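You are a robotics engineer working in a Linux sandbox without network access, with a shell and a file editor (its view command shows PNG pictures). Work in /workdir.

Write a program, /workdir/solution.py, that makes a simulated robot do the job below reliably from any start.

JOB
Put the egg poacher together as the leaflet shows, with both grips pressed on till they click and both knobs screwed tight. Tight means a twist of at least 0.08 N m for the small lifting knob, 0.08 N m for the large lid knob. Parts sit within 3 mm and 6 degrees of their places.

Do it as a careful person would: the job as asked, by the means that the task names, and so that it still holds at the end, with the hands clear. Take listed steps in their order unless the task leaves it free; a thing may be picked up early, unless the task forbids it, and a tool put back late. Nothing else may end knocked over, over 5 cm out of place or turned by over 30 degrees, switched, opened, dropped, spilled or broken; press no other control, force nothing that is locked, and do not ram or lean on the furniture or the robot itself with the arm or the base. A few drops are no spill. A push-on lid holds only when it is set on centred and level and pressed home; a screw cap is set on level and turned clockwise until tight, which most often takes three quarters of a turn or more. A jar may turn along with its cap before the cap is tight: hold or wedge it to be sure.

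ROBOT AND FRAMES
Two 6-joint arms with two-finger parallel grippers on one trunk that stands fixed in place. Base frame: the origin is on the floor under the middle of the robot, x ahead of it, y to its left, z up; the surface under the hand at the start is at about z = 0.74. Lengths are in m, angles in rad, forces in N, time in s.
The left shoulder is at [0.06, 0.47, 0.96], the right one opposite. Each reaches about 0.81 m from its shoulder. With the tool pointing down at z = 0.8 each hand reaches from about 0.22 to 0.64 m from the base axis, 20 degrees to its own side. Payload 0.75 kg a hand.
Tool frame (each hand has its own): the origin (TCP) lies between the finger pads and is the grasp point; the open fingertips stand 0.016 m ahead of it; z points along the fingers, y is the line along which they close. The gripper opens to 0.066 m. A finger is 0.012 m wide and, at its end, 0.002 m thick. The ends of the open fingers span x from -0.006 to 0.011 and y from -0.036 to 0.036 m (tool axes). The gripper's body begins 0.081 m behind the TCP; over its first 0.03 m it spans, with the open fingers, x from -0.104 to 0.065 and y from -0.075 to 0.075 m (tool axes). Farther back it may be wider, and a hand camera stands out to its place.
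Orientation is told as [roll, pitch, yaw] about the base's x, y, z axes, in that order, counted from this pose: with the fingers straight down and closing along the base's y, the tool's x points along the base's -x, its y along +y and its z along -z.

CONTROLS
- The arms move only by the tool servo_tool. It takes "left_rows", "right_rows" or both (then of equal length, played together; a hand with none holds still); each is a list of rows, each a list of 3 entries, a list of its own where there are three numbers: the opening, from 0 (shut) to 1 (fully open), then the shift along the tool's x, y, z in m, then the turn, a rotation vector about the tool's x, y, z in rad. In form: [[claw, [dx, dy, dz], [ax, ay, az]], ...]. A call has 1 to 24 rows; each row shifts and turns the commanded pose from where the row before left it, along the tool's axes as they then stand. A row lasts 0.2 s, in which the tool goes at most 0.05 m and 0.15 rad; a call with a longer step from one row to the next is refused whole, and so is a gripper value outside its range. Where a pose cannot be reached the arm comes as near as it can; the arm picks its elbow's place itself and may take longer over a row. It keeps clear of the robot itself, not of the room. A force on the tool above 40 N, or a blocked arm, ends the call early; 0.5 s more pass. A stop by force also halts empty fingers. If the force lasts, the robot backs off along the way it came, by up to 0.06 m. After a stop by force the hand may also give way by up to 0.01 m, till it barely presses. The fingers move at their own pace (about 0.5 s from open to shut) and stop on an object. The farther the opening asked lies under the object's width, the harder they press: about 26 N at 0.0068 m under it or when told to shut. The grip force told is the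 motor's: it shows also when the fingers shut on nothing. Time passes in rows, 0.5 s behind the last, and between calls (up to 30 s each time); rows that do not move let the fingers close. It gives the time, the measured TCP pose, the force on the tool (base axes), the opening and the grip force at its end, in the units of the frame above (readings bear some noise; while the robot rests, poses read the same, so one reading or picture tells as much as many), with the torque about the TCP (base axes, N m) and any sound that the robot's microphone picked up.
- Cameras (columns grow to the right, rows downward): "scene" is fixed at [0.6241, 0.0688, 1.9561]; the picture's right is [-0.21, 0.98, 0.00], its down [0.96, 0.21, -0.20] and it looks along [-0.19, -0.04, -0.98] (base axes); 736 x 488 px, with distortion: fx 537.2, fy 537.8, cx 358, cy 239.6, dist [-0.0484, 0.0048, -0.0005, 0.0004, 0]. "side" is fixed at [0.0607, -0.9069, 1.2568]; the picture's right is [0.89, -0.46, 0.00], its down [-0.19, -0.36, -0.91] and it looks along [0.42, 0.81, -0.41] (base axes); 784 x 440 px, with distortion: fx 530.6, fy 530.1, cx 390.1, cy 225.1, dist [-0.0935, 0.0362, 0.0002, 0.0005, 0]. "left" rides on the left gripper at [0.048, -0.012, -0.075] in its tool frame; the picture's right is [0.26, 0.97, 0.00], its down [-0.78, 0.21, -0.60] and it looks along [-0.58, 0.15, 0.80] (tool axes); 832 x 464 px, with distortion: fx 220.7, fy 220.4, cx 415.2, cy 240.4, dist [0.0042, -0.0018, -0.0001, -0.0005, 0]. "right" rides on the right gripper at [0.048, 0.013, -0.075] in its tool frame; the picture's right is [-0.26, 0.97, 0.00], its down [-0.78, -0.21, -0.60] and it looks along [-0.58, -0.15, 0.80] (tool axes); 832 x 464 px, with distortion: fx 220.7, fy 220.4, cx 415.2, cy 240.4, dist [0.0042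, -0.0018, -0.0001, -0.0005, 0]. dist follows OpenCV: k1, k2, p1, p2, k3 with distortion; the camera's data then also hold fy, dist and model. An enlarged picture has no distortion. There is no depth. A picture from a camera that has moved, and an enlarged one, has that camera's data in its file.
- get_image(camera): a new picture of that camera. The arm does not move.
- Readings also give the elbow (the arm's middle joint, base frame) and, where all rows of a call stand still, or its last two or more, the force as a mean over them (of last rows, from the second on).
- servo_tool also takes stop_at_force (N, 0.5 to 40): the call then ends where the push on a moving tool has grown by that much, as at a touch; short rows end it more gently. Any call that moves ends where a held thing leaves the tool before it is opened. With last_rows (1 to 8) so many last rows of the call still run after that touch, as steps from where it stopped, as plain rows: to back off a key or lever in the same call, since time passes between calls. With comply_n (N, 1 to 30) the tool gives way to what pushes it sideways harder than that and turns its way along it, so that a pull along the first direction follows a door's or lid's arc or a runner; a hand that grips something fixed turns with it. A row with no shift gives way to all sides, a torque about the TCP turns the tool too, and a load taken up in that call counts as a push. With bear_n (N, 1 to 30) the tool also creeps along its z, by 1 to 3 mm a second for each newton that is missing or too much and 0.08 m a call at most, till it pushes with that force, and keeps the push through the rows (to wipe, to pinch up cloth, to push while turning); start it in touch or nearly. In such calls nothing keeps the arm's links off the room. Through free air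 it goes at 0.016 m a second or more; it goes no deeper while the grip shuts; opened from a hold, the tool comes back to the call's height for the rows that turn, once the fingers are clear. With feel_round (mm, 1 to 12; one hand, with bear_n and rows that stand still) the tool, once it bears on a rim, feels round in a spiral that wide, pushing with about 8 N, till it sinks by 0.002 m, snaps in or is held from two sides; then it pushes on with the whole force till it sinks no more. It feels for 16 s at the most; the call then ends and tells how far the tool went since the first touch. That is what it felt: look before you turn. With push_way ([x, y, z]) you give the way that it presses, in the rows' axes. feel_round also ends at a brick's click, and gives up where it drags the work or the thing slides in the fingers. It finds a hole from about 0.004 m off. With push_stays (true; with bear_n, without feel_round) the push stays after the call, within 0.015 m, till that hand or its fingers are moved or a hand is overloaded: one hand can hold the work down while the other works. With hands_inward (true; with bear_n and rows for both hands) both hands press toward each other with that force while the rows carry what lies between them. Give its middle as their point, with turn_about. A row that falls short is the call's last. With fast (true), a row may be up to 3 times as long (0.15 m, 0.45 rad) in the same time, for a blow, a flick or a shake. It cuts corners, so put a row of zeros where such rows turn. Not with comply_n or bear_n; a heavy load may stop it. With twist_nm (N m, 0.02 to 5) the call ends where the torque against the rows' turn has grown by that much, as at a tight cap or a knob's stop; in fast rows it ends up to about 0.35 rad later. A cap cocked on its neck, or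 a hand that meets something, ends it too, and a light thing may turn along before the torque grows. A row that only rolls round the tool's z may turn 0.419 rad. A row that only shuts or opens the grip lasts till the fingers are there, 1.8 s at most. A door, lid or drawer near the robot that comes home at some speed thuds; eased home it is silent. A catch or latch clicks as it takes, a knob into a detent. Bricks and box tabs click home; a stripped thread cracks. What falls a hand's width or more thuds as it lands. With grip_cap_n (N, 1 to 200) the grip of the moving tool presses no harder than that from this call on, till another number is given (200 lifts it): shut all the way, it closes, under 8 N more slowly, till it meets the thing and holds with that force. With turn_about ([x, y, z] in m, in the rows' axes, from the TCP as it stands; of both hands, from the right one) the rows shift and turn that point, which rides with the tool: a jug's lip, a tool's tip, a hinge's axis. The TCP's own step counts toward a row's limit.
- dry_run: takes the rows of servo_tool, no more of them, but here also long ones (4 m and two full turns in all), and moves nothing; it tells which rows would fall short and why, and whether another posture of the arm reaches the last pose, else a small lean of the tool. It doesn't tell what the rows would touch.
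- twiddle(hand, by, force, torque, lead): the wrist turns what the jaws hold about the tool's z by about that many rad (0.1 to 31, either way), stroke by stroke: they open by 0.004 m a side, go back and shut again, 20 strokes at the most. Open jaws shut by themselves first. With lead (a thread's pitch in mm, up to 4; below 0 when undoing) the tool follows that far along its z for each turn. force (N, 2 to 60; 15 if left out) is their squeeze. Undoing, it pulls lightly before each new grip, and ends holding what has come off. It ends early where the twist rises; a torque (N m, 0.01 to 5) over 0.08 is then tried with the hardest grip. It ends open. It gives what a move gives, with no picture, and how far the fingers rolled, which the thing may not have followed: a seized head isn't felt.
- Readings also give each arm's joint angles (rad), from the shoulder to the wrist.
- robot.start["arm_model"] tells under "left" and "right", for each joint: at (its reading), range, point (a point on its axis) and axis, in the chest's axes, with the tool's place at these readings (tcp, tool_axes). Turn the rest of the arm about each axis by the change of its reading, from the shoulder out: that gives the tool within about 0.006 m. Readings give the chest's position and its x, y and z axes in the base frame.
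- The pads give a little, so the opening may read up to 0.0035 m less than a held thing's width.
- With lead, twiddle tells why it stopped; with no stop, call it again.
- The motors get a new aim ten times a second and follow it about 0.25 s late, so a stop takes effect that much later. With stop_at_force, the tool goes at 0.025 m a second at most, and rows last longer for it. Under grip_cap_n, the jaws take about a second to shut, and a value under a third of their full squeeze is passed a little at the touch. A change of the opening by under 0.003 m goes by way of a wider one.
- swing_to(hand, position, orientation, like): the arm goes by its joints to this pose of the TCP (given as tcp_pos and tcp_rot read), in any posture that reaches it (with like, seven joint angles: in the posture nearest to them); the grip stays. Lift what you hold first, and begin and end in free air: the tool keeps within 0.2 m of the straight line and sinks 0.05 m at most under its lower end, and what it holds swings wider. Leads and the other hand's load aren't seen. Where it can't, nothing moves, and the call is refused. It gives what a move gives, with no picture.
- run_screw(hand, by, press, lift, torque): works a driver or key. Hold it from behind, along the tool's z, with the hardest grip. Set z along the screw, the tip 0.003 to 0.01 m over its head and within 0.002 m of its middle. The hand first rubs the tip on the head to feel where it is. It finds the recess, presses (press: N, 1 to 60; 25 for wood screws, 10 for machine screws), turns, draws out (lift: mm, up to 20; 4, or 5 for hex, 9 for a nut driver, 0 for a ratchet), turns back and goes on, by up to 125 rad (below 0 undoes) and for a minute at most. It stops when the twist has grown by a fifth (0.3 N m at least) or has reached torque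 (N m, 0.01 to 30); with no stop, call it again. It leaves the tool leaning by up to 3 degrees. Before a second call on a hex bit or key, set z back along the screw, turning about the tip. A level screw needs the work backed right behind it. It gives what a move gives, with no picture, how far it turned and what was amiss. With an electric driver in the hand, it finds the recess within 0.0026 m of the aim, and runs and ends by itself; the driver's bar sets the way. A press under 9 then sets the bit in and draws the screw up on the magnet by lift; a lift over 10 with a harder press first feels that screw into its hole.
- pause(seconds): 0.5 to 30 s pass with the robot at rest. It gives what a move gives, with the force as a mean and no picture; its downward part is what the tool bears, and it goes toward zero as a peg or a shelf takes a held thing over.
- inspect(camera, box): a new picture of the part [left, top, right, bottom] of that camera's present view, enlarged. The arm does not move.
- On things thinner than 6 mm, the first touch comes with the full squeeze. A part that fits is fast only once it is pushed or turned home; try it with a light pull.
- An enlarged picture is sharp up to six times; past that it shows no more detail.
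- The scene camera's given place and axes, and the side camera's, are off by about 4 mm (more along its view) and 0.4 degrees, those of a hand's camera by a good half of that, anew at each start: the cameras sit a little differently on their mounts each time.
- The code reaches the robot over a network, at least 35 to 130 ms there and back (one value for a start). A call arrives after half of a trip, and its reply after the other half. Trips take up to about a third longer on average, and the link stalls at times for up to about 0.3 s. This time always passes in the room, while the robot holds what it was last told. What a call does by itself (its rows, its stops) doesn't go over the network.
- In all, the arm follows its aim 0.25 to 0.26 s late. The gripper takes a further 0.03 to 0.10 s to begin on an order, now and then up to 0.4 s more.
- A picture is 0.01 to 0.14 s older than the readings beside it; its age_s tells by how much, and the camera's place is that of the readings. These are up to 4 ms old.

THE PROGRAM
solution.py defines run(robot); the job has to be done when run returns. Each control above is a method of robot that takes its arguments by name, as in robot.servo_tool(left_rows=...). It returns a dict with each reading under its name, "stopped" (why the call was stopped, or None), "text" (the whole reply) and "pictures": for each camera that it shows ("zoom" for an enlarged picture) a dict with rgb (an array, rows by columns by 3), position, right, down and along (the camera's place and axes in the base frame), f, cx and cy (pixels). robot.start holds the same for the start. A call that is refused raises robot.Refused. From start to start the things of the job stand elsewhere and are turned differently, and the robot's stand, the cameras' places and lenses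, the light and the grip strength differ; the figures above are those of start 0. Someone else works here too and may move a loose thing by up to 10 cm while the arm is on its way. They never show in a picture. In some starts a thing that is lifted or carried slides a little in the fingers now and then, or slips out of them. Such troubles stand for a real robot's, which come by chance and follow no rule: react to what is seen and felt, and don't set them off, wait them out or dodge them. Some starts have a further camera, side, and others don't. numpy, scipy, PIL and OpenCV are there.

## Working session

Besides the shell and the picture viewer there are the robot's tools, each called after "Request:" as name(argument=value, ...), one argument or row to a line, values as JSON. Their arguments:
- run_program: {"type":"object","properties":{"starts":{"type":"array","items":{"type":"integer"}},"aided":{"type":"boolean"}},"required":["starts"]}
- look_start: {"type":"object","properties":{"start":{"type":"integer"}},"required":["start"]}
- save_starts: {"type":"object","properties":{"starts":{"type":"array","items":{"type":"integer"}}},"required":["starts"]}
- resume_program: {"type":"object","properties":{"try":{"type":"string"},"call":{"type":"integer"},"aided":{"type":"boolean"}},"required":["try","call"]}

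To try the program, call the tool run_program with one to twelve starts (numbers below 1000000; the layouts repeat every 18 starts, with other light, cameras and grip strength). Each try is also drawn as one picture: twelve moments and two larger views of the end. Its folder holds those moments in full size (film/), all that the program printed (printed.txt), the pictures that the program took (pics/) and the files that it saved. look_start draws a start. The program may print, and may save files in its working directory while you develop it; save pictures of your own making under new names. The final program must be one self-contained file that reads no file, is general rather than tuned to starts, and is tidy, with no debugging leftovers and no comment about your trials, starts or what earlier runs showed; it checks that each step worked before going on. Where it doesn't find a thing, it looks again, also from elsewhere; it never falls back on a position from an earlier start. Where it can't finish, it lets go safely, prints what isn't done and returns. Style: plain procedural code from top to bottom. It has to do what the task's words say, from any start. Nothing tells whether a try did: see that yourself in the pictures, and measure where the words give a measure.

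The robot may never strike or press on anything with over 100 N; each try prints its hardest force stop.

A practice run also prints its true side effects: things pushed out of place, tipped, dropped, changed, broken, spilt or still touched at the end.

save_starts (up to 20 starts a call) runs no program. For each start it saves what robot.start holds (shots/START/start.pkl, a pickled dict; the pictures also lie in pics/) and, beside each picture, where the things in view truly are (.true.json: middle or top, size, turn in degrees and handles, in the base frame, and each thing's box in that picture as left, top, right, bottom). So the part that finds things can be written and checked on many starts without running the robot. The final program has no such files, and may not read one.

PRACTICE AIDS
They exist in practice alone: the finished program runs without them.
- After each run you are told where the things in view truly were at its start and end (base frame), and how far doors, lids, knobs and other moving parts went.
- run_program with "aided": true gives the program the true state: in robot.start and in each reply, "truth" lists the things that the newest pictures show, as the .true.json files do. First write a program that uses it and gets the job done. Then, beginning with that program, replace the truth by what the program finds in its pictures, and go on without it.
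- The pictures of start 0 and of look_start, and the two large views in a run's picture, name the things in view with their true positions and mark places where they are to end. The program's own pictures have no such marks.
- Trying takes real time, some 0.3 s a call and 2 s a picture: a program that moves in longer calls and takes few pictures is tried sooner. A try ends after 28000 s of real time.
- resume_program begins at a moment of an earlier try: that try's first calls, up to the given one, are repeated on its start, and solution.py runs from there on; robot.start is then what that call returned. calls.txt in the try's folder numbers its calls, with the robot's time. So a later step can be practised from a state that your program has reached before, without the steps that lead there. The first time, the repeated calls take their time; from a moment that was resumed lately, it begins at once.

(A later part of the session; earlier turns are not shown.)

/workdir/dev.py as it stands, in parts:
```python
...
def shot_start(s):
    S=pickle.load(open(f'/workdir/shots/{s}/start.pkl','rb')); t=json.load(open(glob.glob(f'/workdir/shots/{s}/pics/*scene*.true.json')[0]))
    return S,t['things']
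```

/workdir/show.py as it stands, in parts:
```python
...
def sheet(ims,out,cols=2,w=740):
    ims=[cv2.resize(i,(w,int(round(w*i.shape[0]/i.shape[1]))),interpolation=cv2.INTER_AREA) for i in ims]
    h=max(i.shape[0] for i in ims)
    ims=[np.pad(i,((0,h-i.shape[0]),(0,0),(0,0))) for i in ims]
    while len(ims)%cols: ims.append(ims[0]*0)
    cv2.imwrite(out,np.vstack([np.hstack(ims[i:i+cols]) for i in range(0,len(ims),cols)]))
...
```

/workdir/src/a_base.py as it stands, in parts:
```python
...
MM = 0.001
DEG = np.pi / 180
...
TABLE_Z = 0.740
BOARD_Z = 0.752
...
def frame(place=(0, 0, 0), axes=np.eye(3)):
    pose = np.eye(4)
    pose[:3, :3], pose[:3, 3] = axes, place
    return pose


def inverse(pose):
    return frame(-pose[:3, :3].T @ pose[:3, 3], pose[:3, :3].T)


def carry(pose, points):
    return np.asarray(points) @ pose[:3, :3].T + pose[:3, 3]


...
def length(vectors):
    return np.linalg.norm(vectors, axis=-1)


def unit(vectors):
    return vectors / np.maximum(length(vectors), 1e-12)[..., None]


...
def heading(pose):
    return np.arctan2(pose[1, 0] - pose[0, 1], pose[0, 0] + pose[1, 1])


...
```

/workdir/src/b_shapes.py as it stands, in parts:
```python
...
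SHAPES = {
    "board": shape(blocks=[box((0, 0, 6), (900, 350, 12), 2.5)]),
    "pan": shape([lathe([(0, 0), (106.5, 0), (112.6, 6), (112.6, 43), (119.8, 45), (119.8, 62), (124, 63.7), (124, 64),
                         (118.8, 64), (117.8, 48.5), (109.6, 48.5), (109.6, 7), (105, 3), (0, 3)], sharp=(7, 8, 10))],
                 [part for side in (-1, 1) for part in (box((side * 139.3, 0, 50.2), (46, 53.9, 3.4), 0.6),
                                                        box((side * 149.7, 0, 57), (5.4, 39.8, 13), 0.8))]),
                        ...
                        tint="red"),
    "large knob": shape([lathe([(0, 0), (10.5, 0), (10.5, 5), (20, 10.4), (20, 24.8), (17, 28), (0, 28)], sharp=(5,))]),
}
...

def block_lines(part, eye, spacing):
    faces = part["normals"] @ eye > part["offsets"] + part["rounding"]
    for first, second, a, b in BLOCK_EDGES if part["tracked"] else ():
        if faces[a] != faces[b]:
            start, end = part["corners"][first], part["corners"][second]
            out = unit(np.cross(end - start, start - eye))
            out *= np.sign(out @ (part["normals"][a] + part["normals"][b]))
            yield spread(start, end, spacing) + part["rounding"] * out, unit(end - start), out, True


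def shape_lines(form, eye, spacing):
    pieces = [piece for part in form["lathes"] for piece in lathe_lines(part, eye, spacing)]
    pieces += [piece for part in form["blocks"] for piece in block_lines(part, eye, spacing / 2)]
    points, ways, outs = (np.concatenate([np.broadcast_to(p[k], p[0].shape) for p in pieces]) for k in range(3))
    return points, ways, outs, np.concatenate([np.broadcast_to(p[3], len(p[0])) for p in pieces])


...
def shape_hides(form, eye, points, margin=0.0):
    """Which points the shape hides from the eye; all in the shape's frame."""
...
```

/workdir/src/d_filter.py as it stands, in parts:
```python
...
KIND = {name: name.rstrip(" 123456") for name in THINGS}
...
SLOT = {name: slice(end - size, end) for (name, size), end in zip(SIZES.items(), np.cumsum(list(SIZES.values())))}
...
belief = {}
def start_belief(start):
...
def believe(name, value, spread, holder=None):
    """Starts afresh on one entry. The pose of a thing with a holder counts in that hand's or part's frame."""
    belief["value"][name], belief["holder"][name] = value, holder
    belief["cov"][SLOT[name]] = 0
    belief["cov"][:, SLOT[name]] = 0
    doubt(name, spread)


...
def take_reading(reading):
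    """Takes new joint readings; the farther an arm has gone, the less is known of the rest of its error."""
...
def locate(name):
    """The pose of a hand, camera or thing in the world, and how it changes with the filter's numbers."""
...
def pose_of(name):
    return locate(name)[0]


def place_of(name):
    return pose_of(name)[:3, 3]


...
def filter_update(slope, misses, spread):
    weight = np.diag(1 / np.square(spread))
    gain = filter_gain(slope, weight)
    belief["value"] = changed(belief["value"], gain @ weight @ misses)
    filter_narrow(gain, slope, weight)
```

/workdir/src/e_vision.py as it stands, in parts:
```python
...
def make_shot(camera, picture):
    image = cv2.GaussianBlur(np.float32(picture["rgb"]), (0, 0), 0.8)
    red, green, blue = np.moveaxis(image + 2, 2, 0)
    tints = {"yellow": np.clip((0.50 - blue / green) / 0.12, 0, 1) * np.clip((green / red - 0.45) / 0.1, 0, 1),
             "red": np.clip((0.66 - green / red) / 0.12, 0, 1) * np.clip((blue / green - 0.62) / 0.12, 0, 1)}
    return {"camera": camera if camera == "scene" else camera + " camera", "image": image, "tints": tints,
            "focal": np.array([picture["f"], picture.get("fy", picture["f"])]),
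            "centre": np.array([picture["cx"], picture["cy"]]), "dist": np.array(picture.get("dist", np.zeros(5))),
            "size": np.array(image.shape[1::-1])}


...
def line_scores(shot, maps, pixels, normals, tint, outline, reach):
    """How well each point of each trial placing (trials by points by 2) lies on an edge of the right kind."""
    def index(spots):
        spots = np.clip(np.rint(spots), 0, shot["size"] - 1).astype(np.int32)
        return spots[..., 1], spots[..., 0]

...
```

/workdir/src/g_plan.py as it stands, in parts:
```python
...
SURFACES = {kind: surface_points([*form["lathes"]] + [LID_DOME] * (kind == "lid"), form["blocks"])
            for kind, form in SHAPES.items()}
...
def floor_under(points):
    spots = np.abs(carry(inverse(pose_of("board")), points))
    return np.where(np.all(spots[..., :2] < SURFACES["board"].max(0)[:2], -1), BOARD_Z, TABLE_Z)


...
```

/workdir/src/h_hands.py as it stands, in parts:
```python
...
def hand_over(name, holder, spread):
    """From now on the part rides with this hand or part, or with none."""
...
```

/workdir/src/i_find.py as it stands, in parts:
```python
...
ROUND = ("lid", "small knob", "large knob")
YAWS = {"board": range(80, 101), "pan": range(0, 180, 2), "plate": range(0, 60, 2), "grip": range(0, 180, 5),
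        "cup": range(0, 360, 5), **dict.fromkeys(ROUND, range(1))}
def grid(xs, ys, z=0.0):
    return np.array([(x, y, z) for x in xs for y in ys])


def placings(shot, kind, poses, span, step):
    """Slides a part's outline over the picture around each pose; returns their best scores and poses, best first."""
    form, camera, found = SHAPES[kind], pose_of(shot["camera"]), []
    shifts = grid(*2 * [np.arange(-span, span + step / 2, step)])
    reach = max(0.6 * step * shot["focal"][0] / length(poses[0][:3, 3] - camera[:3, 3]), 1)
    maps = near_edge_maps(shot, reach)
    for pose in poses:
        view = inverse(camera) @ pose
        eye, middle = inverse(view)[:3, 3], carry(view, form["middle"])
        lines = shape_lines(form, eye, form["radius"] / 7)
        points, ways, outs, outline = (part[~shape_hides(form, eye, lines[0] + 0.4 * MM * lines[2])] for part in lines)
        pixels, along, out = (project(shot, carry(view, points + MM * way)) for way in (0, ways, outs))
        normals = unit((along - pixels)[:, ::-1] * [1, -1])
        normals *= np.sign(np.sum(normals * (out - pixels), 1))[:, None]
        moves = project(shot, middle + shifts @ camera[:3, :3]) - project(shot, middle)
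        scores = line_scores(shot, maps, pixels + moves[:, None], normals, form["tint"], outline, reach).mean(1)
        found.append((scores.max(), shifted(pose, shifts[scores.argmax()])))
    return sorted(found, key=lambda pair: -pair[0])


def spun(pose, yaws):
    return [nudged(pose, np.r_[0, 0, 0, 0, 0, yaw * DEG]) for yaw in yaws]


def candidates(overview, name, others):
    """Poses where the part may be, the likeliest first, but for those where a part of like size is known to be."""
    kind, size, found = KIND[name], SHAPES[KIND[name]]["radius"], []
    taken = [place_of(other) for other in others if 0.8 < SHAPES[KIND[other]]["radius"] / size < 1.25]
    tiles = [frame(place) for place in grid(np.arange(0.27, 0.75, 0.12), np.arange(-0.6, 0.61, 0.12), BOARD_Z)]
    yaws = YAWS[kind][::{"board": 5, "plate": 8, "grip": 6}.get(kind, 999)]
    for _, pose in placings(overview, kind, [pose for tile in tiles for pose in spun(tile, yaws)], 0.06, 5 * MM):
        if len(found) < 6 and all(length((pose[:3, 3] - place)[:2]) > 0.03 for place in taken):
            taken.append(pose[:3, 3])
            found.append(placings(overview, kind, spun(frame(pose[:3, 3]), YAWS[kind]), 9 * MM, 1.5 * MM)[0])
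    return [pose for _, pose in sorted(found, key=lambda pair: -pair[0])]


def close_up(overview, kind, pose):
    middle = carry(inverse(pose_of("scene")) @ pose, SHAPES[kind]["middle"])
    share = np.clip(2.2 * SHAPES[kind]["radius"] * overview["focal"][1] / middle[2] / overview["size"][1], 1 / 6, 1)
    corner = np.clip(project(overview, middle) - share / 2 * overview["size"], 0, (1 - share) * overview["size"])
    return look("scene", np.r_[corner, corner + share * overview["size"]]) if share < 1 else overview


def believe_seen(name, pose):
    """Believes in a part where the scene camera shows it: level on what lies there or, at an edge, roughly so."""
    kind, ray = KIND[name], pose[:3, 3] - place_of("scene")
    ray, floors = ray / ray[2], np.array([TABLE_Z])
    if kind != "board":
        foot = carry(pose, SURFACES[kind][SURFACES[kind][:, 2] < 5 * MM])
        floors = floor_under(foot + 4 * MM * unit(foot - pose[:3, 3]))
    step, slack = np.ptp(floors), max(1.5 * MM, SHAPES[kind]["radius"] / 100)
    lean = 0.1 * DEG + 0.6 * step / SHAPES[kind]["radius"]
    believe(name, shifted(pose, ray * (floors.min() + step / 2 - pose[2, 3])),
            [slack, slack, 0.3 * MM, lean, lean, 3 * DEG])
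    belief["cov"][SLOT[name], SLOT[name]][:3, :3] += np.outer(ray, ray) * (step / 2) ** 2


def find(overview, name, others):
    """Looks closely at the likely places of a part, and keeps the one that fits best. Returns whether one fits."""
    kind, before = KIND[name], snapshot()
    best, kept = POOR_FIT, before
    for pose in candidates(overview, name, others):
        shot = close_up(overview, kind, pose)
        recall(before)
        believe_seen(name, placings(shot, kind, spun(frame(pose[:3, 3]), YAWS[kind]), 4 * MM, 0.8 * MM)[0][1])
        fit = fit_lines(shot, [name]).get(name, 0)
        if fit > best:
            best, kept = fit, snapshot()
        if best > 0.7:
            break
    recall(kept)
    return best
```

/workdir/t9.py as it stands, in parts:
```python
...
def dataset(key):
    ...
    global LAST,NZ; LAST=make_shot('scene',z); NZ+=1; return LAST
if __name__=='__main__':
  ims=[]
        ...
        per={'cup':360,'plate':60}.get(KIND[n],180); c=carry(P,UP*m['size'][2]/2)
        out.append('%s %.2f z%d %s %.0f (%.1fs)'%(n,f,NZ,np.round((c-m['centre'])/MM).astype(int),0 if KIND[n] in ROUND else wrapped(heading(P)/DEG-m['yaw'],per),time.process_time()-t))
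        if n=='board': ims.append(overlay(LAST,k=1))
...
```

```bash
cd /workdir && sed -i "s/^if __name__=='__main__':/import dev; dev.look=look\nif __name__=='__main__':/" t9.py && python3 t9.py 4:0 4:5 4:6 12:9 12:15 12:4
```

```text
4:0
board 0.88 z1 [-9  6  0] 0 (0.5s); pan 0.97 z1 [-8  7  0] 0 (2.7s); plate 1.00 z1 [-10   9   3] 0 (2.4s); lid 0.94 z1 [-8  8 -3] 0 (0.3s); grip 1 0.95 z1 [-11   9  -2] 0 (0.8s); grip 2 0.99 z1 [-9  6 -3] 0 (0.8s); cup 1 0.96 z1 [-9  8  0] -0 (1.4s); cup 2 0.99 z1 [-8  7 -1] 0 (1.3s); cup 3 0.97 z1 [-9  8  0] 0 (1.3s); cup 4 1.00 z1 [-8  7  0] 1 (1.3s); cup 5 1.00 z1 [-8  7  0] 1 (1.3s); cup 6 0.98 z1 [-9  8  0] 0 (1.3s); small knob 0.85 z1 [-8  8  0] 0 (0.2s); large knob 0.89 z1 [-8  8  0] 0 (0.2s)
4:5
board 0.85 z1 [ 8 -9  0] -0 (0.5s); pan 0.89 z1 [ 8 -3  0] -0 (2.8s); plate 0.97 z1 [ 9 -4  1] -0 (2.4s); lid 0.92 z1 [ 6 -4  3] 0 (0.3s); grip 1 1.00 z1 [ 7 -4  0] 0 (0.8s); grip 2 0.94 z1 [ 9 -5  4] -1 (0.8s); cup 1 0.91 z1 [ 9 -3  0] 0 (1.4s); cup 2 0.97 z1 [ 8 -3  0] -0 (1.4s); cup 3 0.82 z1 [ 7 -2 -1] -67 (1.4s); cup 4 0.96 z1 [ 6 -4  0] -1 (1.4s); cup 5 0.82 z1 [ 6 -3  0] 80 (1.4s); cup 6 0.99 z1 [ 5 -3  0] -0 (1.4s); small knob 0.95 z1 [ 6 -3  0] 0 (0.2s); large knob 0.88 z2 [ 6 -3  0] 0 (0.2s)
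4:6
board 0.78 z0 [2 8 0] 1 (0.5s); pan 0.91 z1 [3 8 0] 1 (2.8s); plate 0.87 z1 [0 9 1] 1 (2.4s); lid 0.97 z1 [6 9 0] 0 (0.3s); grip 1 0.98 z1 [ 8  5 -2] 1 (0.8s); grip 2 0.72 z1 [-2  9 -2] 60 (0.8s); cup 1 0.99 z1 [-1  7  0] 0 (1.5s); cup 2 1.00 z1 [2 7 0] 0 (1.5s); cup 3 0.98 z2 [3 7 0] 0 (1.7s); cup 4 0.92 z3 [4 6 0] -1 (2.1s); cup 5 0.57 z6 [-11   8   0] -1 (2.7s); cup 6 0.59 z6 [371  19 -12] -30 (2.6s); small knob 0.96 z1 [1 7 0] 0 (0.2s); large knob 0.94 z1 [1 7 0] 0 (0.2s)
12:9
board 0.83 z1 [-10  -1   0] -0 (0.5s); pan 0.90 z1 [-9 -1  0] -0 (2.9s); plate 0.90 z1 [-10  -1  -1] 0 (2.4s); lid 0.94 z2 [-9 -1  0] 0 (0.4s); grip 1 0.83 z1 [-7 -7 -5] -0 (0.8s); grip 2 0.88 z1 [-11   0  -2] -0 (0.8s); cup 1 0.97 z1 [-11  -1   0] 0 (1.3s); cup 2 0.94 z1 [-9 -2  0] -0 (1.4s); cup 3 0.97 z1 [-10  -1   0] -0 (1.4s); cup 4 0.99 z1 [-10  -1   0] 0 (1.3s); cup 5 0.57 z6 [-20   3   0] -14 (2.4s); cup 6 NOT FOUND; small knob 0.90 z1 [-10  -2  -2] 0 (0.2s); large knob 0.93 z2 [-10  -1   0] 0 (0.2s)
12:15
board 1.00 z1 [9 6 0] 0 (0.5s); pan 0.95 z1 [29  0 -5] 0 (2.8s); plate 0.93 z1 [29  0 -5] -0 (2.3s); lid 0.96 z1 [30  0 -6] 0 (0.3s); grip 1 0.81 z1 [35 -8  6] -24 (0.8s); grip 2 0.99 z1 [33  0 -4] -1 (0.8s); cup 1 0.94 z1 [32 -3  0] 0 (1.4s); cup 2 0.94 z1 [32 -3  0] 0 (1.4s); cup 3 0.99 z1 [32 -2  0] 0 (1.4s); cup 4 0.96 z1 [31 -2  0] -1 (1.6s); cup 5 1.00 z1 [32 -2  0] -0 (1.6s); cup 6 NOT FOUND; small knob 0.92 z1 [31 -1  0] 0 (0.2s); large knob 0.86 z1 [32 -2  0] 0 (0.2s)
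12:4
board 0.96 z1 [ 3 -2  0] -0 (0.6s); pan 0.96 z1 [ 3 -3  0] -0 (3.3s); plate 0.95 z1 [ 6 -3  1] -0 (2.9s); lid 0.97 z1 [ 1 -4  2] 0 (0.4s); grip 1 0.99 z1 [ 7 -1 -2] 0 (1.0s); grip 2 0.99 z1 [-1 -3  0] 0 (1.0s); cup 1 0.99 z1 [ 6 -2  0] -0 (1.7s); cup 2 0.99 z1 [ 0 -3  0] -0 (1.7s); cup 3 0.82 z1 [ 0 -3  0] 66 (1.7s); cup 4 0.81 z1 [ 2 -2  0] -55 (1.7s); cup 5 0.82 z1 [-1 -3  0] -175 (1.7s); cup 6 0.97 z1 [ 3 -2  0] -1 (1.7s); small knob 1.00 z1 [-1 -3  0] 0 (0.2s); large knob 0.95 z1 [ 0 -2  0] 0 (0.2s)
```

```bash
cd /workdir && python3 - <<'E'
from t9 import *
ims=[]
for key in ('4:6','12:9','12:15'):
    start,parked,OV,ZS,T=dataset(key); ims.append(OV['rgb'][:,:,::-1].copy())
for key in ('4:5','12:4'):
    start,parked,OV,ZS,T=dataset(key); cs=[z['rgb'][120:366,245:491,::-1] for z in ZS[(2 if key=='4:5' else 7):][:6]]
    ims.append(np.vstack([np.hstack(cs[:3]),np.hstack(cs[3:])]))
cs=[]
for key,i in (('4:6',9),('12:9',5),('12:15',5)):
    start,parked,OV,ZS,T=dataset(key); cs+=[z['rgb'][120:366,245:491,::-1] for z in ZS[i:i+2]]
ims.append(np.vstack([np.hstack(cs[::2]),np.hstack(cs[1::2])]))
sheet(ims,'v/a.png',3,600)
E
```

```text
(no output)
```

View /workdir/v/a.png

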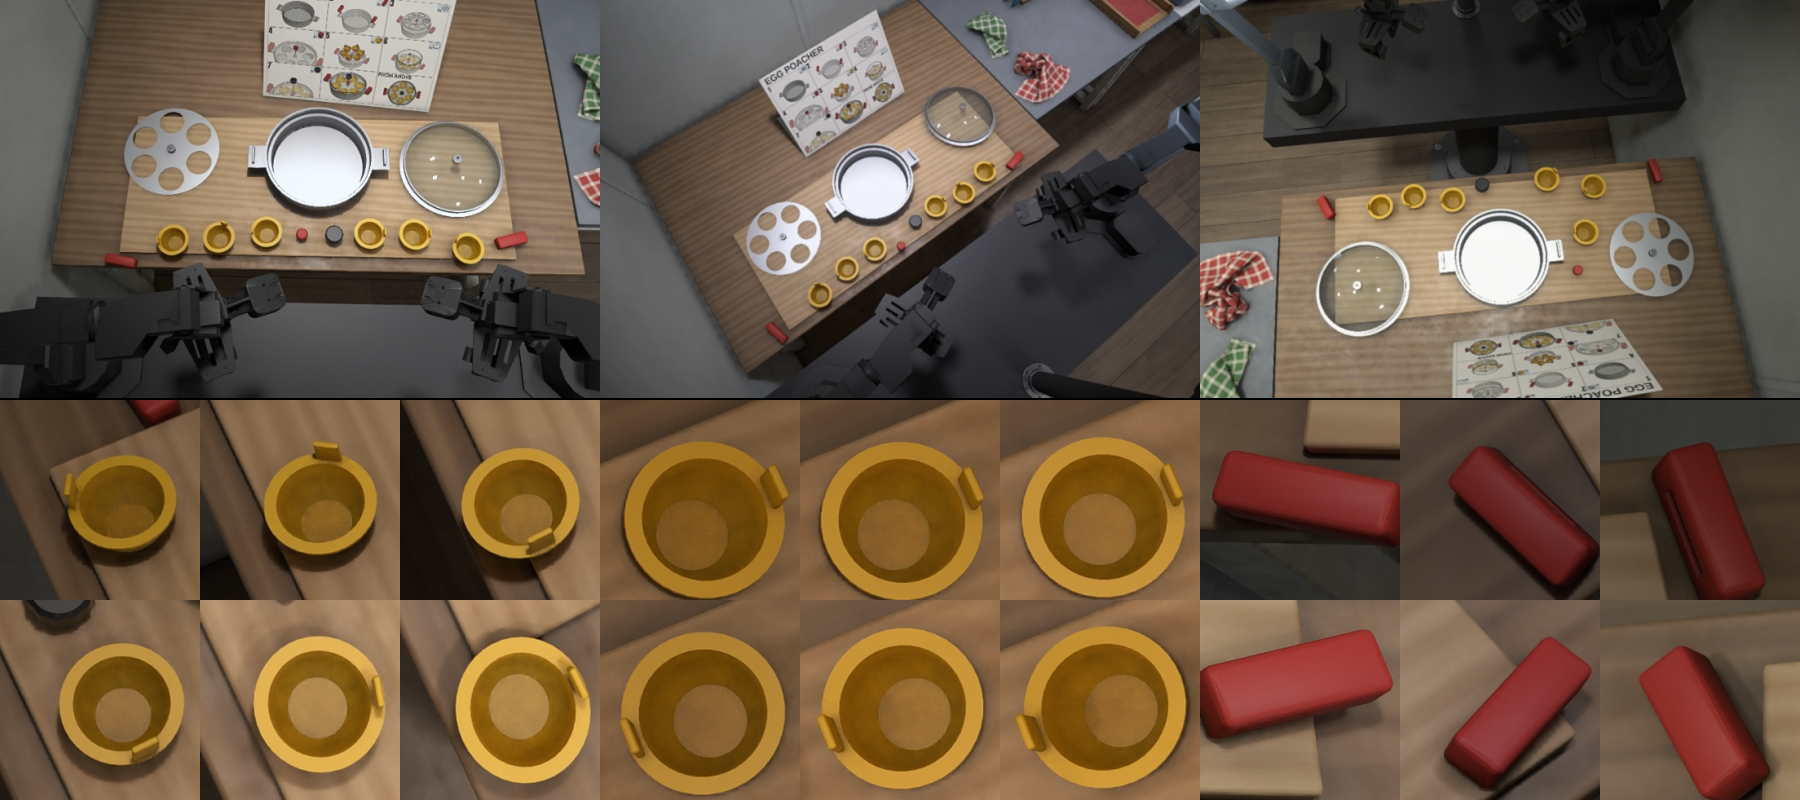

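```bash
cd /workdir && python3 - <<'E'
from t9 import *
ims=[]
for s in range(18):
    S,t=shot_start(s)
    for cam in ('scene','left'):
        sh=make_shot(cam,S['pictures'][cam]); g=sh['image'].mean(2)*0.4
        ims.append(np.uint8(np.dstack([g,g+150*sh['tints']['yellow'],g+150*sh['tints']['red']]).clip(0,255)))
sheet(ims,'v/a.png',6,310)
E
```

```text
(no output)
```

View /workdir/v/a.png

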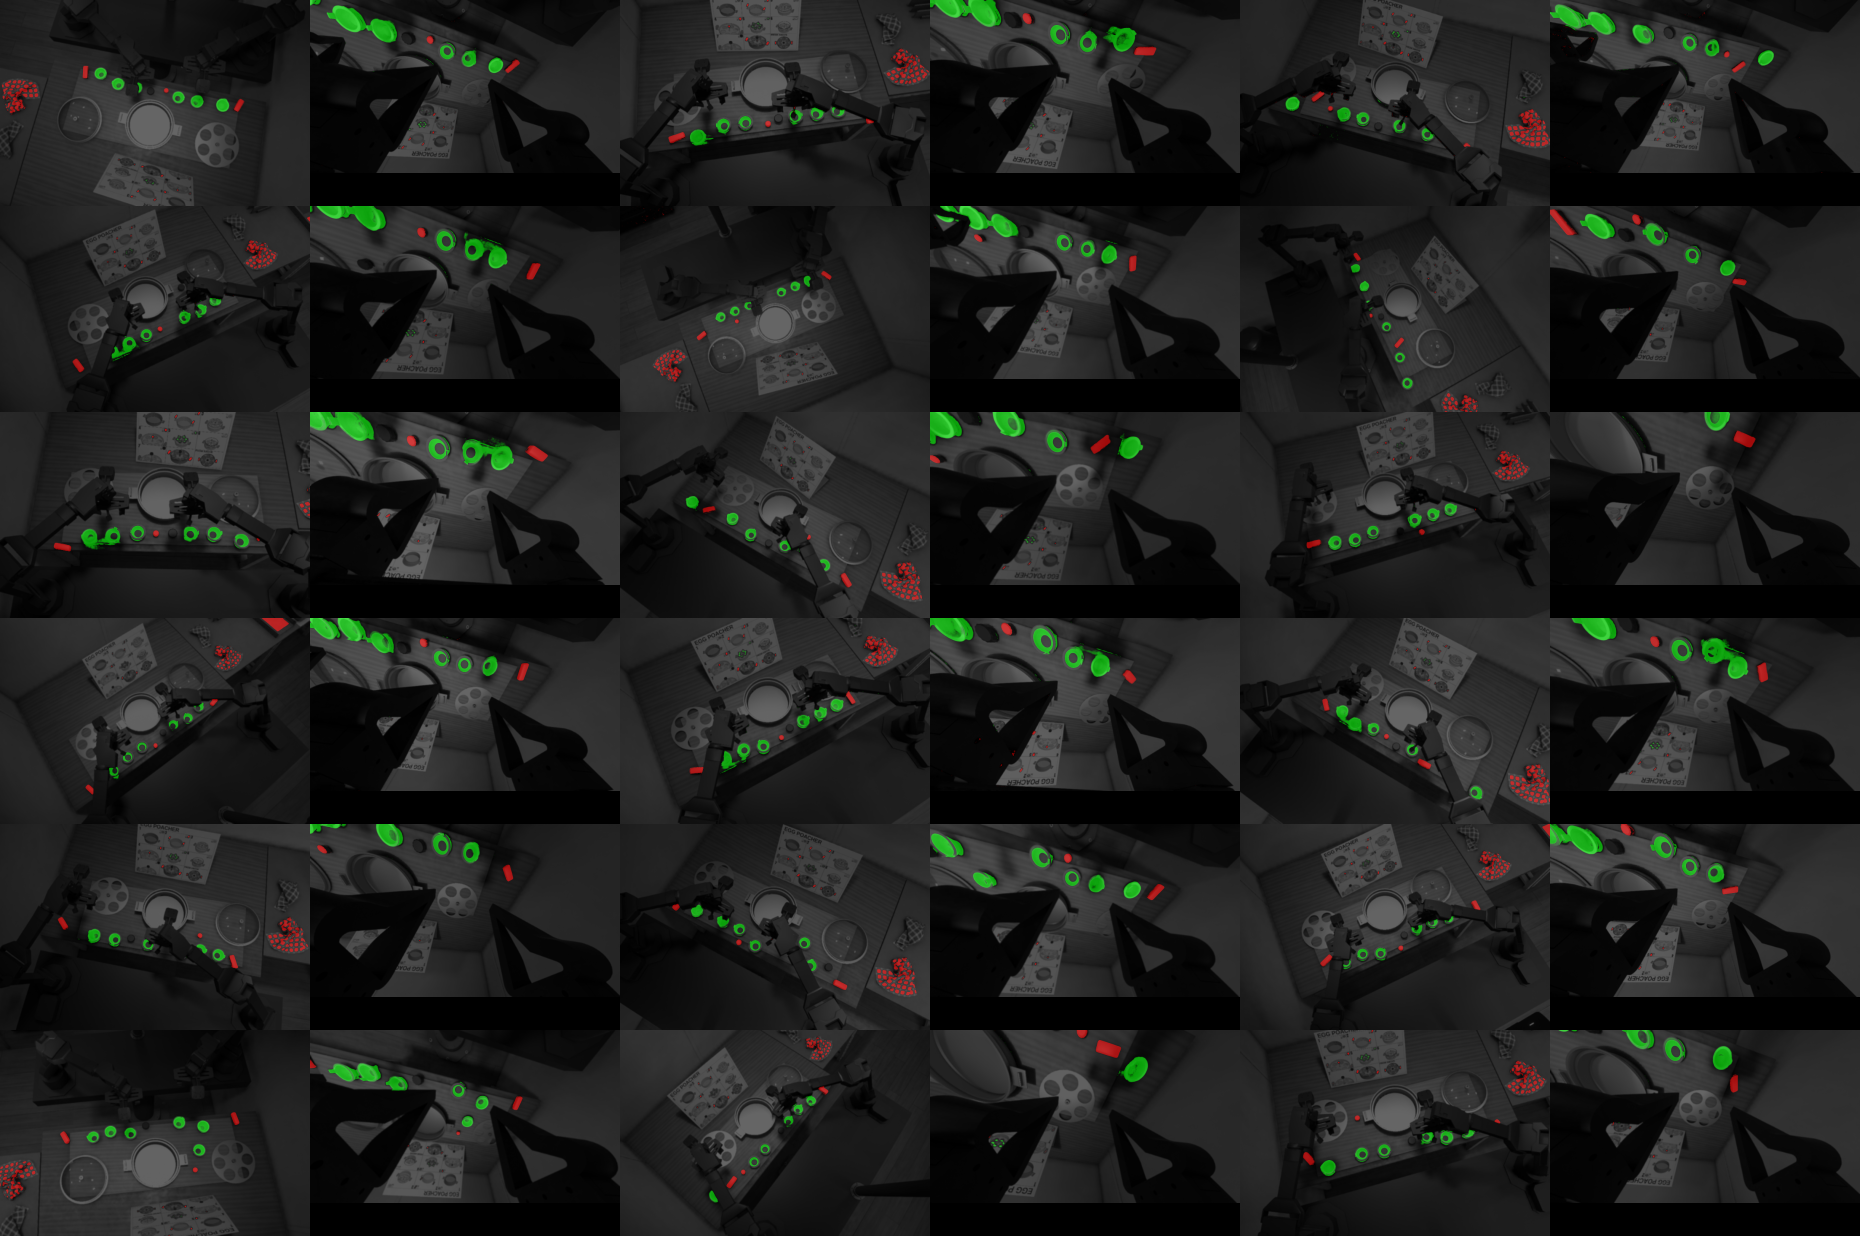

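```bash
cd /workdir && python3 - <<'E'
s=open('src/i_find.py').read()
s=s.replace('def placings(shot, kind, poses, span, step):','def placings(shot, kind, poses, span, step, taken=()):')
s=s.replace('''        points, ways, outs, outline = (part[~shape_hides(form, eye, lines[0] + 0.4 * MM * lines[2])] for part in lines)
''','''        shown = ~shape_hides(form, eye, lines[0] + 0.4 * MM * lines[2])
        points, ways, outs, outline = (part[shown] for part in lines)
''')
s=s.replace('''        scores = line_scores(shot, maps, pixels + moves[:, None], normals, form["tint"], outline, reach).mean(1)
''','''        scores = line_scores(shot, maps, pixels + moves[:, None], normals, form["tint"],
                             outline * (1 if step > MM else 0.15), reach).mean(1)
        for place in taken:
            scores[length((pose[:3, 3] + shifts - place)[:, :2]) < 0.03] = 0
''')
s=s.replace('''[::{"board": 5, "plate": 8, "grip": 6}.get(kind, 999)]
    for _, pose in placings(overview, kind, [pose for tile in tiles for pose in spun(tile, yaws)], 0.06, 5 * MM):''','''[::{"board": 1, "plate": 8, "grip": 3}.get(kind, 999)]
    for _, pose in placings(overview, kind, [pose for tile in tiles for pose in spun(tile, yaws)], 0.06, 5 * MM, taken):''')
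s=s.replace('''    tiles = [frame(place) for place in grid(np.arange(0.27, 0.75, 0.12), np.arange(-0.6, 0.61, 0.12), BOARD_Z)]
''','''    tiles = [frame(place) for place in grid(np.arange(0.27, 0.75, 0.12), np.arange(-0.6, 0.61, 0.12),
                                            TABLE_Z if kind == "board" else BOARD_Z) if abs(place[1]) < 0.66 - size]
''')
s=s.replace("9 * MM, 1.5 * MM)[0])","12 * MM, 2 * MM)[0])").replace('"board": range(80, 101)','"board": np.arange(84, 96.1, 0.5)')
open('src/i_find.py','w').write(s)
E
sed -i "s/out.append('%s %.2f z%d %s %.0f (%.1fs)'%(n,f,NZ,/out.append('%s %.2f z%d %s %.0f%.0s'%(n,f,NZ,/" t9.py; time python3 t9.py 4:0 4:5 4:6 12:9 12:15 12:4 | sed -E 's/ +/ /g'
```

```text
4:0
board 0.92 z1 [-8 7 0] 0; pan 0.97 z1 [-7 7 0] 0; plate 1.00 z1 [-9 9 3] 0; lid 0.94 z1 [-7 7 -3] 0; grip 1 0.95 z1 [-10 9 -1] 0; grip 2 0.99 z1 [-8 6 -4] 0; cup 1 0.96 z1 [-8 8 0] -0; cup 2 0.99 z1 [-7 7 -1] 1; cup 3 0.97 z1 [-8 7 0] 0; cup 4 1.00 z1 [-7 7 0] 1; cup 5 1.00 z1 [-7 7 0] 1; cup 6 0.98 z1 [-7 7 0] 1; small knob 0.85 z1 [-7 7 0] 0; large knob 0.90 z1 [-7 7 0] 0
4:5
board 0.87 z1 [ 10 -12 0] -0; pan 0.89 z1 [ 9 -4 0] -0; plate 0.96 z1 [10 -4 1] -1; lid 0.92 z1 [ 7 -5 3] 0; grip 1 1.00 z1 [ 8 -4 0] 0; grip 2 0.94 z1 [10 -6 5] -1; cup 1 0.92 z1 [10 -4 0] 0; cup 2 0.97 z1 [ 9 -3 0] -0; cup 3 0.96 z1 [ 8 -3 -2] -1; cup 4 0.84 z1 [ 7 -3 0] 40; cup 5 0.94 z1 [ 5 -3 5] -1; cup 6 0.82 z1 [ 5 -2 0] 172; small knob 0.95 z1 [ 7 -2 0] 0; large knob 0.88 z2 [ 7 -2 0] 0
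4:6
board 0.78 z0 [1 3 0] 0; pan 0.91 z1 [2 3 0] 0; plate 0.87 z1 [0 4 1] 0; lid 0.97 z1 [4 3 0] 0; grip 1 0.99 z1 [ 5 1 -2] 1; grip 2 0.76 z1 [-2 4 -2] 59; cup 1 0.87 z1 [-1 2 0] 30; cup 2 1.00 z2 [2 2 0] 0; cup 3 0.98 z1 [2 2 0] 0; cup 4 0.86 z2 [-1 2 0] 126; cup 5 0.92 z2 [3 2 0] -0; cup 6 0.98 z1 [0 2 0] 0; small knob 0.96 z1 [0 2 0] 0; large knob 0.94 z1 [1 2 0] 0
12:9
board 0.79 z1 [-10 0 0] -0; pan 0.89 z1 [-9 0 0] -0; plate 0.90 z1 [-10 0 0] 0; lid 0.94 z2 [-8 1 0] 0; grip 1 0.87 z1 [-11 1 -2] -0; grip 2 0.83 z1 [-7 -5 -5] -0; cup 1 0.97 z1 [-11 0 0] 0; cup 2 0.94 z1 [-8 -1 0] -0; cup 3 0.97 z1 [-10 0 0] -0; cup 4 0.98 z1 [-9 0 0] 0; cup 5 0.89 z2 [-10 0 0] -25; cup 6 NOT FOUND; small knob 0.91 z1 [-10 -2 -2] 0; large knob 0.93 z2 [-10 0 0] 0
12:15
board 0.89 z1 [10 2 0] 0; pan 0.93 z1 [10 2 0] -0; plate 0.89 z1 [11 1 1] -0; lid 0.95 z1 [10 1 2] 0; grip 1 0.99 z2 [10 0 2] -1; grip 2 0.99 z2 [14 1 4] -1; cup 1 0.94 z1 [11 1 0] 1; cup 2 0.99 z1 [11 1 -1] 0; cup 3 0.99 z1 [12 0 0] 0; cup 4 0.98 z1 [12 0 0] 0; cup 5 0.84 z1 [11 1 0] 43; cup 6 0.82 z1 [10 2 0] 138; small knob 0.92 z1 [10 2 0] 0; large knob 0.88 z1 [10 1 -2] 0
12:4
board 0.97 z1 [ 3 -8 0] -0; pan 0.96 z1 [ 3 -5 0] -0; plate 0.95 z1 [ 7 -4 1] -0; lid 0.98 z1 [ 1 -6 2] 0; grip 1 0.99 z1 [ 7 -3 -2] 0; grip 2 1.00 z1 [ 0 -6 0] 0; cup 1 0.99 z1 [ 7 -4 0] -0; cup 2 0.83 z1 [ 0 -5 0] 89; cup 3 0.97 z1 [ 5 -4 0] -1; cup 4 0.80 z1 [ 0 -5 0] 61; cup 5 0.81 z1 [ 2 -4 0] -55; cup 6 0.82 z1 [-1 -5 0] 45; small knob 1.00 z1 [-1 -6 0] 0; large knob 0.95 z1 [ 0 -5 0] 0
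real	1m42.305s
user	1m41.137s
sys	0m0.543s
```

```bash
cd /workdir && python3 - <<'E'
s=open('src/i_find.py').read()
s=s.replace('''outline * (1 if step > MM else 0.15), reach).mean(1)''','''outline * (1 if step > MM else 0.15), reach).sum(1) - 0.2 * len(points)''')
a=s.index("def believe_seen"); b=s.index("def find(")
s=s[:a]+'''def believe_seen(name, pose):
    """Believes in a part where the scene camera shows it: level on what lies there or, at an edge, roughly so."""
    kind, ray, floors = KIND[name], unit(pose[:3, 3] - place_of("scene")), np.array([TABLE_Z])
    if kind != "board":
        foot = carry(pose, SURFACES[kind][SURFACES[kind][:, 2] < 5 * MM])
        floors = floor_under(foot + 4 * MM * unit(foot - pose[:3, 3]))
    believe(name, inverse(pose_of("scene")) @ pose, np.zeros(6), "scene")
    hand_over(name, None, [max(1.5 * MM, SHAPES[kind]["radius"] / 100)] * 3 + [12 * DEG, 12 * DEG, 3 * DEG])
    belief["cov"][SLOT[name], SLOT[name]][:3, :3] += np.outer(ray, ray) * 0.05 ** 2
    step = np.ptp(floors)
    filter_update(locate(name)[1][2:5], np.array([floors.min() + step / 2 - pose[2, 3], 0, 0]),
                  [0.3 * MM + step / 2] + [0.1 * DEG + 0.7 * step / SHAPES[kind]["radius"]] * 2)


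'''+s[b:]
open('src/i_find.py','w').write(s)
E
python3 - <<'E'
from t9 import *
for key,n in (('12:9','cup 1'),('4:6','grip 1'),('12:9','lid'),('12:9','large knob')):
    start,parked,OV,ZS,T=dataset(key); start_belief(start); take_reading(parked); ov=make_shot('scene',OV)
    print(key,[x['centre'][:2] for k,x in T.items() if KIND[k]==KIND[n]])
    kind=KIND[n]
    tiles = [frame(place) for place in grid(np.arange(0.27, 0.75, 0.12), np.arange(-0.6, 0.61, 0.12), BOARD_Z)]
    for sc,p in placings(ov,kind,[p for t in tiles for p in spun(t,YAWS[kind][::3 if kind=='grip' else 999])],0.06,5*MM)[:9]:
        s2,p2=placings(ov, kind, spun(frame(p[:3, 3]), YAWS[kind]), 12 * MM, 2 * MM)[0]
        print('  %.1f'%sc,np.round(p[:2,3]/MM),int(heading(p)/DEG),'-> %.1f'%s2,np.round(p2[:2,3]/MM),int(heading(p2)/DEG))
E
```

```text
12:9 [[0.321, 0.34], [0.339, 0.235], [0.338, 0.135], [0.337, -0.095], [0.319, -0.194], [0.335, -0.295]]
  78.2 [ 305. -190.] 0 -> 86.3 [ 305. -194.] 14
  73.3 [320. -90.] 0 -> 85.9 [324. -94.] -80
  71.2 [305. 335.] 0 -> 87.3 [305. 341.] -40
  70.3 [320. 140.] 0 -> 78.4 [320. 132.] 45
  67.0 [320. 235.] 0 -> 79.8 [324. 243.] -95
  65.9 [ 320. -300.] 0 -> 86.6 [ 328. -292.] -90
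  63.4 [ 330. -295.] 0 -> 87.2 [ 324. -293.] -85
  63.1 [ 330. -300.] 0 -> 86.6 [ 328. -292.] -90
  62.2 [330. -90.] 0 -> 87.3 [ 322. -100.] 40
4:6 [[0.274, 0.466], [0.336, -0.412]]
  119.2 [ 345. -410.] 14 -> 117.0 [ 345. -410.] 14
  104.6 [275. 460.] 165 -> 109.7 [273. 460.] 170
  95.9 [275. 460.] 0 -> 109.7 [273. 460.] 170
  80.5 [ 345. -420.] 14 -> 116.8 [ 345. -410.] 14
  73.9 [ 340. -410.] 0 -> 115.9 [ 344. -410.] 14
  71.5 [ 340. -410.] 29 -> 115.9 [ 344. -410.] 14
  58.5 [ 345. -420.] 29 -> 116.8 [ 345. -410.] 14
  57.5 [ 345. -420.] 0 -> 116.8 [ 345. -410.] 14
  52.5 [270. 465.] 150 -> 109.2 [274. 461.] 170
12:9 [[0.552, -0.375]]
  110.3 [505.  10.] 0 -> 111.3 [507.  10.] 0
  103.7 [ 540. -370.] 0 -> 109.8 [ 538. -366.] 0
  89.5 [525. 340.] 0 -> 93.0 [523. 338.] 0
  43.1 [ 570. -370.] 0 -> 71.7 [ 558. -372.] 0
  43.1 [ 530. -660.] 0 -> 53.3 [ 526. -670.] 0
  37.7 [365. 210.] 0 -> 38.3 [367. 208.] 0
  36.1 [ 570. -660.] 0 -> 49.5 [ 558. -672.] 0
  35.4 [ 385. -175.] 0 -> 35.8 [ 381. -165.] 0
  33.2 [365. 175.] 0 -> 30.6 [365. 177.] 0
12:9 [[0.335, -0.016]]
  50.1 [330. 235.] 0 -> 51.2 [328. 233.] 0
  50.0 [325. -15.] 0 -> 51.0 [327. -17.] 0
  49.6 [330. 135.] 0 -> 50.8 [326. 135.] 0
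  49.4 [330. -20.] 0 -> 51.1 [328. -18.] 0
  49.1 [310. 335.] 0 -> 49.7 [308. 335.] 0
  48.9 [330. 135.] 0 -> 50.8 [326. 135.] 0
  48.5 [330. 235.] 0 -> 51.2 [328. 233.] 0
  45.0 [ 310. -190.] 0 -> 45.3 [ 310. -192.] 0
  44.6 [ 670. -650.] 0 -> 45.3 [ 670. -652.] 0
```

```bash
cd /workdir && python3 - <<'E'
s=open('src/i_find.py').read()
s=s.replace('''        scores = line_scores(shot, maps, pixels + moves[:, None], normals, form["tint"],
                             outline * (1 if step > MM else 0.15), reach).sum(1) - 0.2 * len(points)''','''        scores = np.sum(line_scores(shot, maps, pixels + moves[:, None], normals, form["tint"], outline, reach) - 0.2, 1)''')
s=s.replace('''    yaws = YAWS[kind][::{"board": 1, "plate": 8, "grip": 3}.get(kind, 999)]
''','''    yaws = YAWS[kind][::{"board": 1, "pan": 45, "plate": 8, "grip": 4}.get(kind, 999)]
''')
s=s.replace('''            found.append(placings(overview, kind, spun(frame(pose[:3, 3]), YAWS[kind]), 12 * MM, 2 * MM)[0])
    return [pose for _, pose in sorted(found, key=lambda pair: -pair[0])]
''','''            found.append(pose)
    return found
''')
s=s.replace('''        believe_seen(name, placings(shot, kind, spun(frame(pose[:3, 3]), YAWS[kind]), 4 * MM, 0.8 * MM)[0][1])
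''','''        for skip, span, step in ((3, 15 * MM, 2.5 * MM), (1, 3 * MM, 0.6 * MM)):
            pose = placings(shot, kind, spun(frame(pose[:3, 3]), YAWS[kind][::skip]), span, step)[0][1]
        believe_seen(name, pose)
''')
s=s.replace("2.2 * SHAPES[kind][\"radius\"] * overview","(2 * SHAPES[kind][\"radius\"] + 0.03) * overview").replace('''    share = np.clip((2 * SHAPES[kind]["radius"] + 0.03) * overview["focal"][1] / middle[2] / overview["size"][1], 1 / 6, 1)
''','''    height = (2 * SHAPES[kind]["radius"] + 0.03) * overview["focal"][1] / middle[2]
    share = np.clip(height / overview["size"][1], 1 / 6, 1)
''')
open('src/i_find.py','w').write(s)
s=open('src/b_shapes.py').read()
s=s.replace("def block_lines(part, eye, spacing):","def block_lines(part, eye, spacing, alone):").replace("unit(end - start), out, True","unit(end - start), out, alone").replace("block_lines(part, eye, spacing / 2)]",'block_lines(part, eye, spacing / 2, not form["lathes"])]')
s=s.replace("(17, 28), (0, 28)], sharp=(5,))]),",'(17, 28), (0, 28)], sharp=(5,))],\n                        tint="grey"),')
open('src/b_shapes.py','w').write(s)
s=open('src/e_vision.py').read()
s=s.replace('''np.clip((blue / green - 0.62) / 0.12, 0, 1)}''','''np.clip((blue / green - 0.62) / 0.12, 0, 1),
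             "grey": np.clip((blue / red - 0.62) / 0.24, 0, 0.5)}''')
open('src/e_vision.py','w').write(s)
E
time python3 t9.py 4:0 4:5 4:6 12:9 12:15 12:4 | sed -E 's/ +/ /g'
```

```text
4:0
board 0.96 z1 [-8 16 0] 0; pan 0.97 z1 [-12 13 0] 0; plate 1.00 z1 [-15 12 3] 0; lid 0.94 z1 [-14 11 -4] 0; grip 1 0.99 z1 [-14 11 -4] 0; grip 2 0.95 z1 [-15 13 -1] 0; cup 1 0.96 z1 [-9 6 0] -0; cup 2 0.99 z1 [-9 6 -1] 0; cup 3 1.00 z1 [-7 6 0] 1; cup 4 0.97 z1 [-7 6 0] 0; cup 5 1.00 z1 [-5 6 0] 0; cup 6 0.98 z1 [-5 6 0] 0; small knob 0.88 z1 [-5 6 0] 0; large knob 0.89 z1 [-5 6 0] 0
4:5
board 0.81 z1 [ 10 -16 0] -0; pan 0.90 z1 [ 5 -4 0] 0; plate 0.96 z1 [ 5 -5 1] -0; lid 0.92 z1 [ 4 -4 4] 0; grip 1 1.00 z1 [ 5 -2 0] 0; grip 2 0.89 z1 [2 1 0] -0; cup 1 0.91 z1 [2 0 0] 0; cup 2 0.97 z1 [2 0 0] -0; cup 3 0.85 z1 [1 0 0] -79; cup 4 0.95 z1 [ 0 -2 5] -1; cup 5 0.98 z1 [ 3 -1 0] -0; cup 6 0.98 z1 [3 0 0] -0; small knob 0.95 z1 [4 1 0] 0; large knob 0.88 z1 [3 1 0] 0
4:6
board 0.84 z0 [20 5 0] 0; pan 0.91 z1 [7 3 0] 0; plate 0.87 z1 [5 3 1] 1; lid 0.97 z1 [7 5 0] 0; grip 1 0.98 z1 [ 9 2 -2] 1; grip 2 0.73 z1 [ 1 5 -2] 59; cup 1 0.97 z1 [3 4 0] 0; cup 2 0.92 z1 [8 3 0] -0; cup 3 0.98 z1 [4 3 0] 1; cup 4 1.00 z2 [6 3 0] 0; cup 5 0.99 z2 [7 3 0] 0; cup 6 0.55 z6 [-8 4 0] -1; small knob 0.96 z1 [5 3 0] 0; large knob 0.93 z1 [5 3 0] 0
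12:9
board 0.82 z1 [-10 6 0] -0; pan 0.89 z1 [-8 -3 0] -0; plate 0.90 z1 [-8 -3 -1] 0; lid 0.94 z2 [-7 -3 0] 0; grip 1 0.88 z1 [-7 -6 -2] -0; grip 2 0.84 z1 [ -3 -12 -5] -0; cup 1 1.00 z1 [-4 -6 0] 0; cup 2 0.95 z2 [-3 -5 0] -0; cup 3 0.81 z1 [-5 -3 0] 135; cup 4 0.58 z6 [-15 2 0] -14; cup 5 NOT FOUND; cup 6 NOT FOUND; small knob 0.91 z1 [-5 -4 -2] 0; large knob 0.93 z1 [-5 -2 0] 0
12:15
board 0.84 z1 [ 9 11 0] 0; pan 0.93 z1 [ 1 -7 0] 0; plate 0.89 z1 [ 1 -8 -1] -0; lid 0.95 z1 [ 1 -6 2] 0; grip 1 0.89 z1 [-1 -6 1] -24; grip 2 0.64 z6 [ -3 -13 -7] -3; cup 1 0.94 z1 [ 3 -9 0] 1; cup 2 0.99 z1 [ 2 -9 -1] 0; cup 3 0.96 z1 [ 3 -9 0] -0; cup 4 0.99 z1 [ 5 -8 0] 0; cup 5 0.99 z1 [ 6 -6 0] 0; cup 6 1.00 z1 [ 7 -6 0] -0; small knob 0.92 z1 [ 7 -5 0] 0; large knob 0.86 z1 [ 6 -6 -2] 0
12:4
board 0.97 z1 [ 2 -7 0] -0; pan 0.96 z1 [ -8 -11 0] -0; plate 0.95 z1 [-1 -7 0] -0; lid 0.97 z1 [-7 -8 2] 0; grip 1 0.99 z1 [ 0 -5 -2] 0; grip 2 0.99 z1 [-8 -7 0] 0; cup 1 0.99 z1 [ 1 -6 0] -1; cup 2 0.98 z1 [ 0 -6 0] -1; cup 3 0.99 z1 [-2 -5 0] -0; cup 4 0.99 z1 [-1 -4 0] -0; cup 5 0.99 z1 [ 2 -4 0] -1; cup 6 1.00 z1 [ 1 -4 0] -0; small knob 1.00 z1 [ 0 -4 0] 0; large knob 0.96 z1 [ 1 -3 0] 0
real	0m54.087s
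user	0m53.333s
sys	0m0.524s
```

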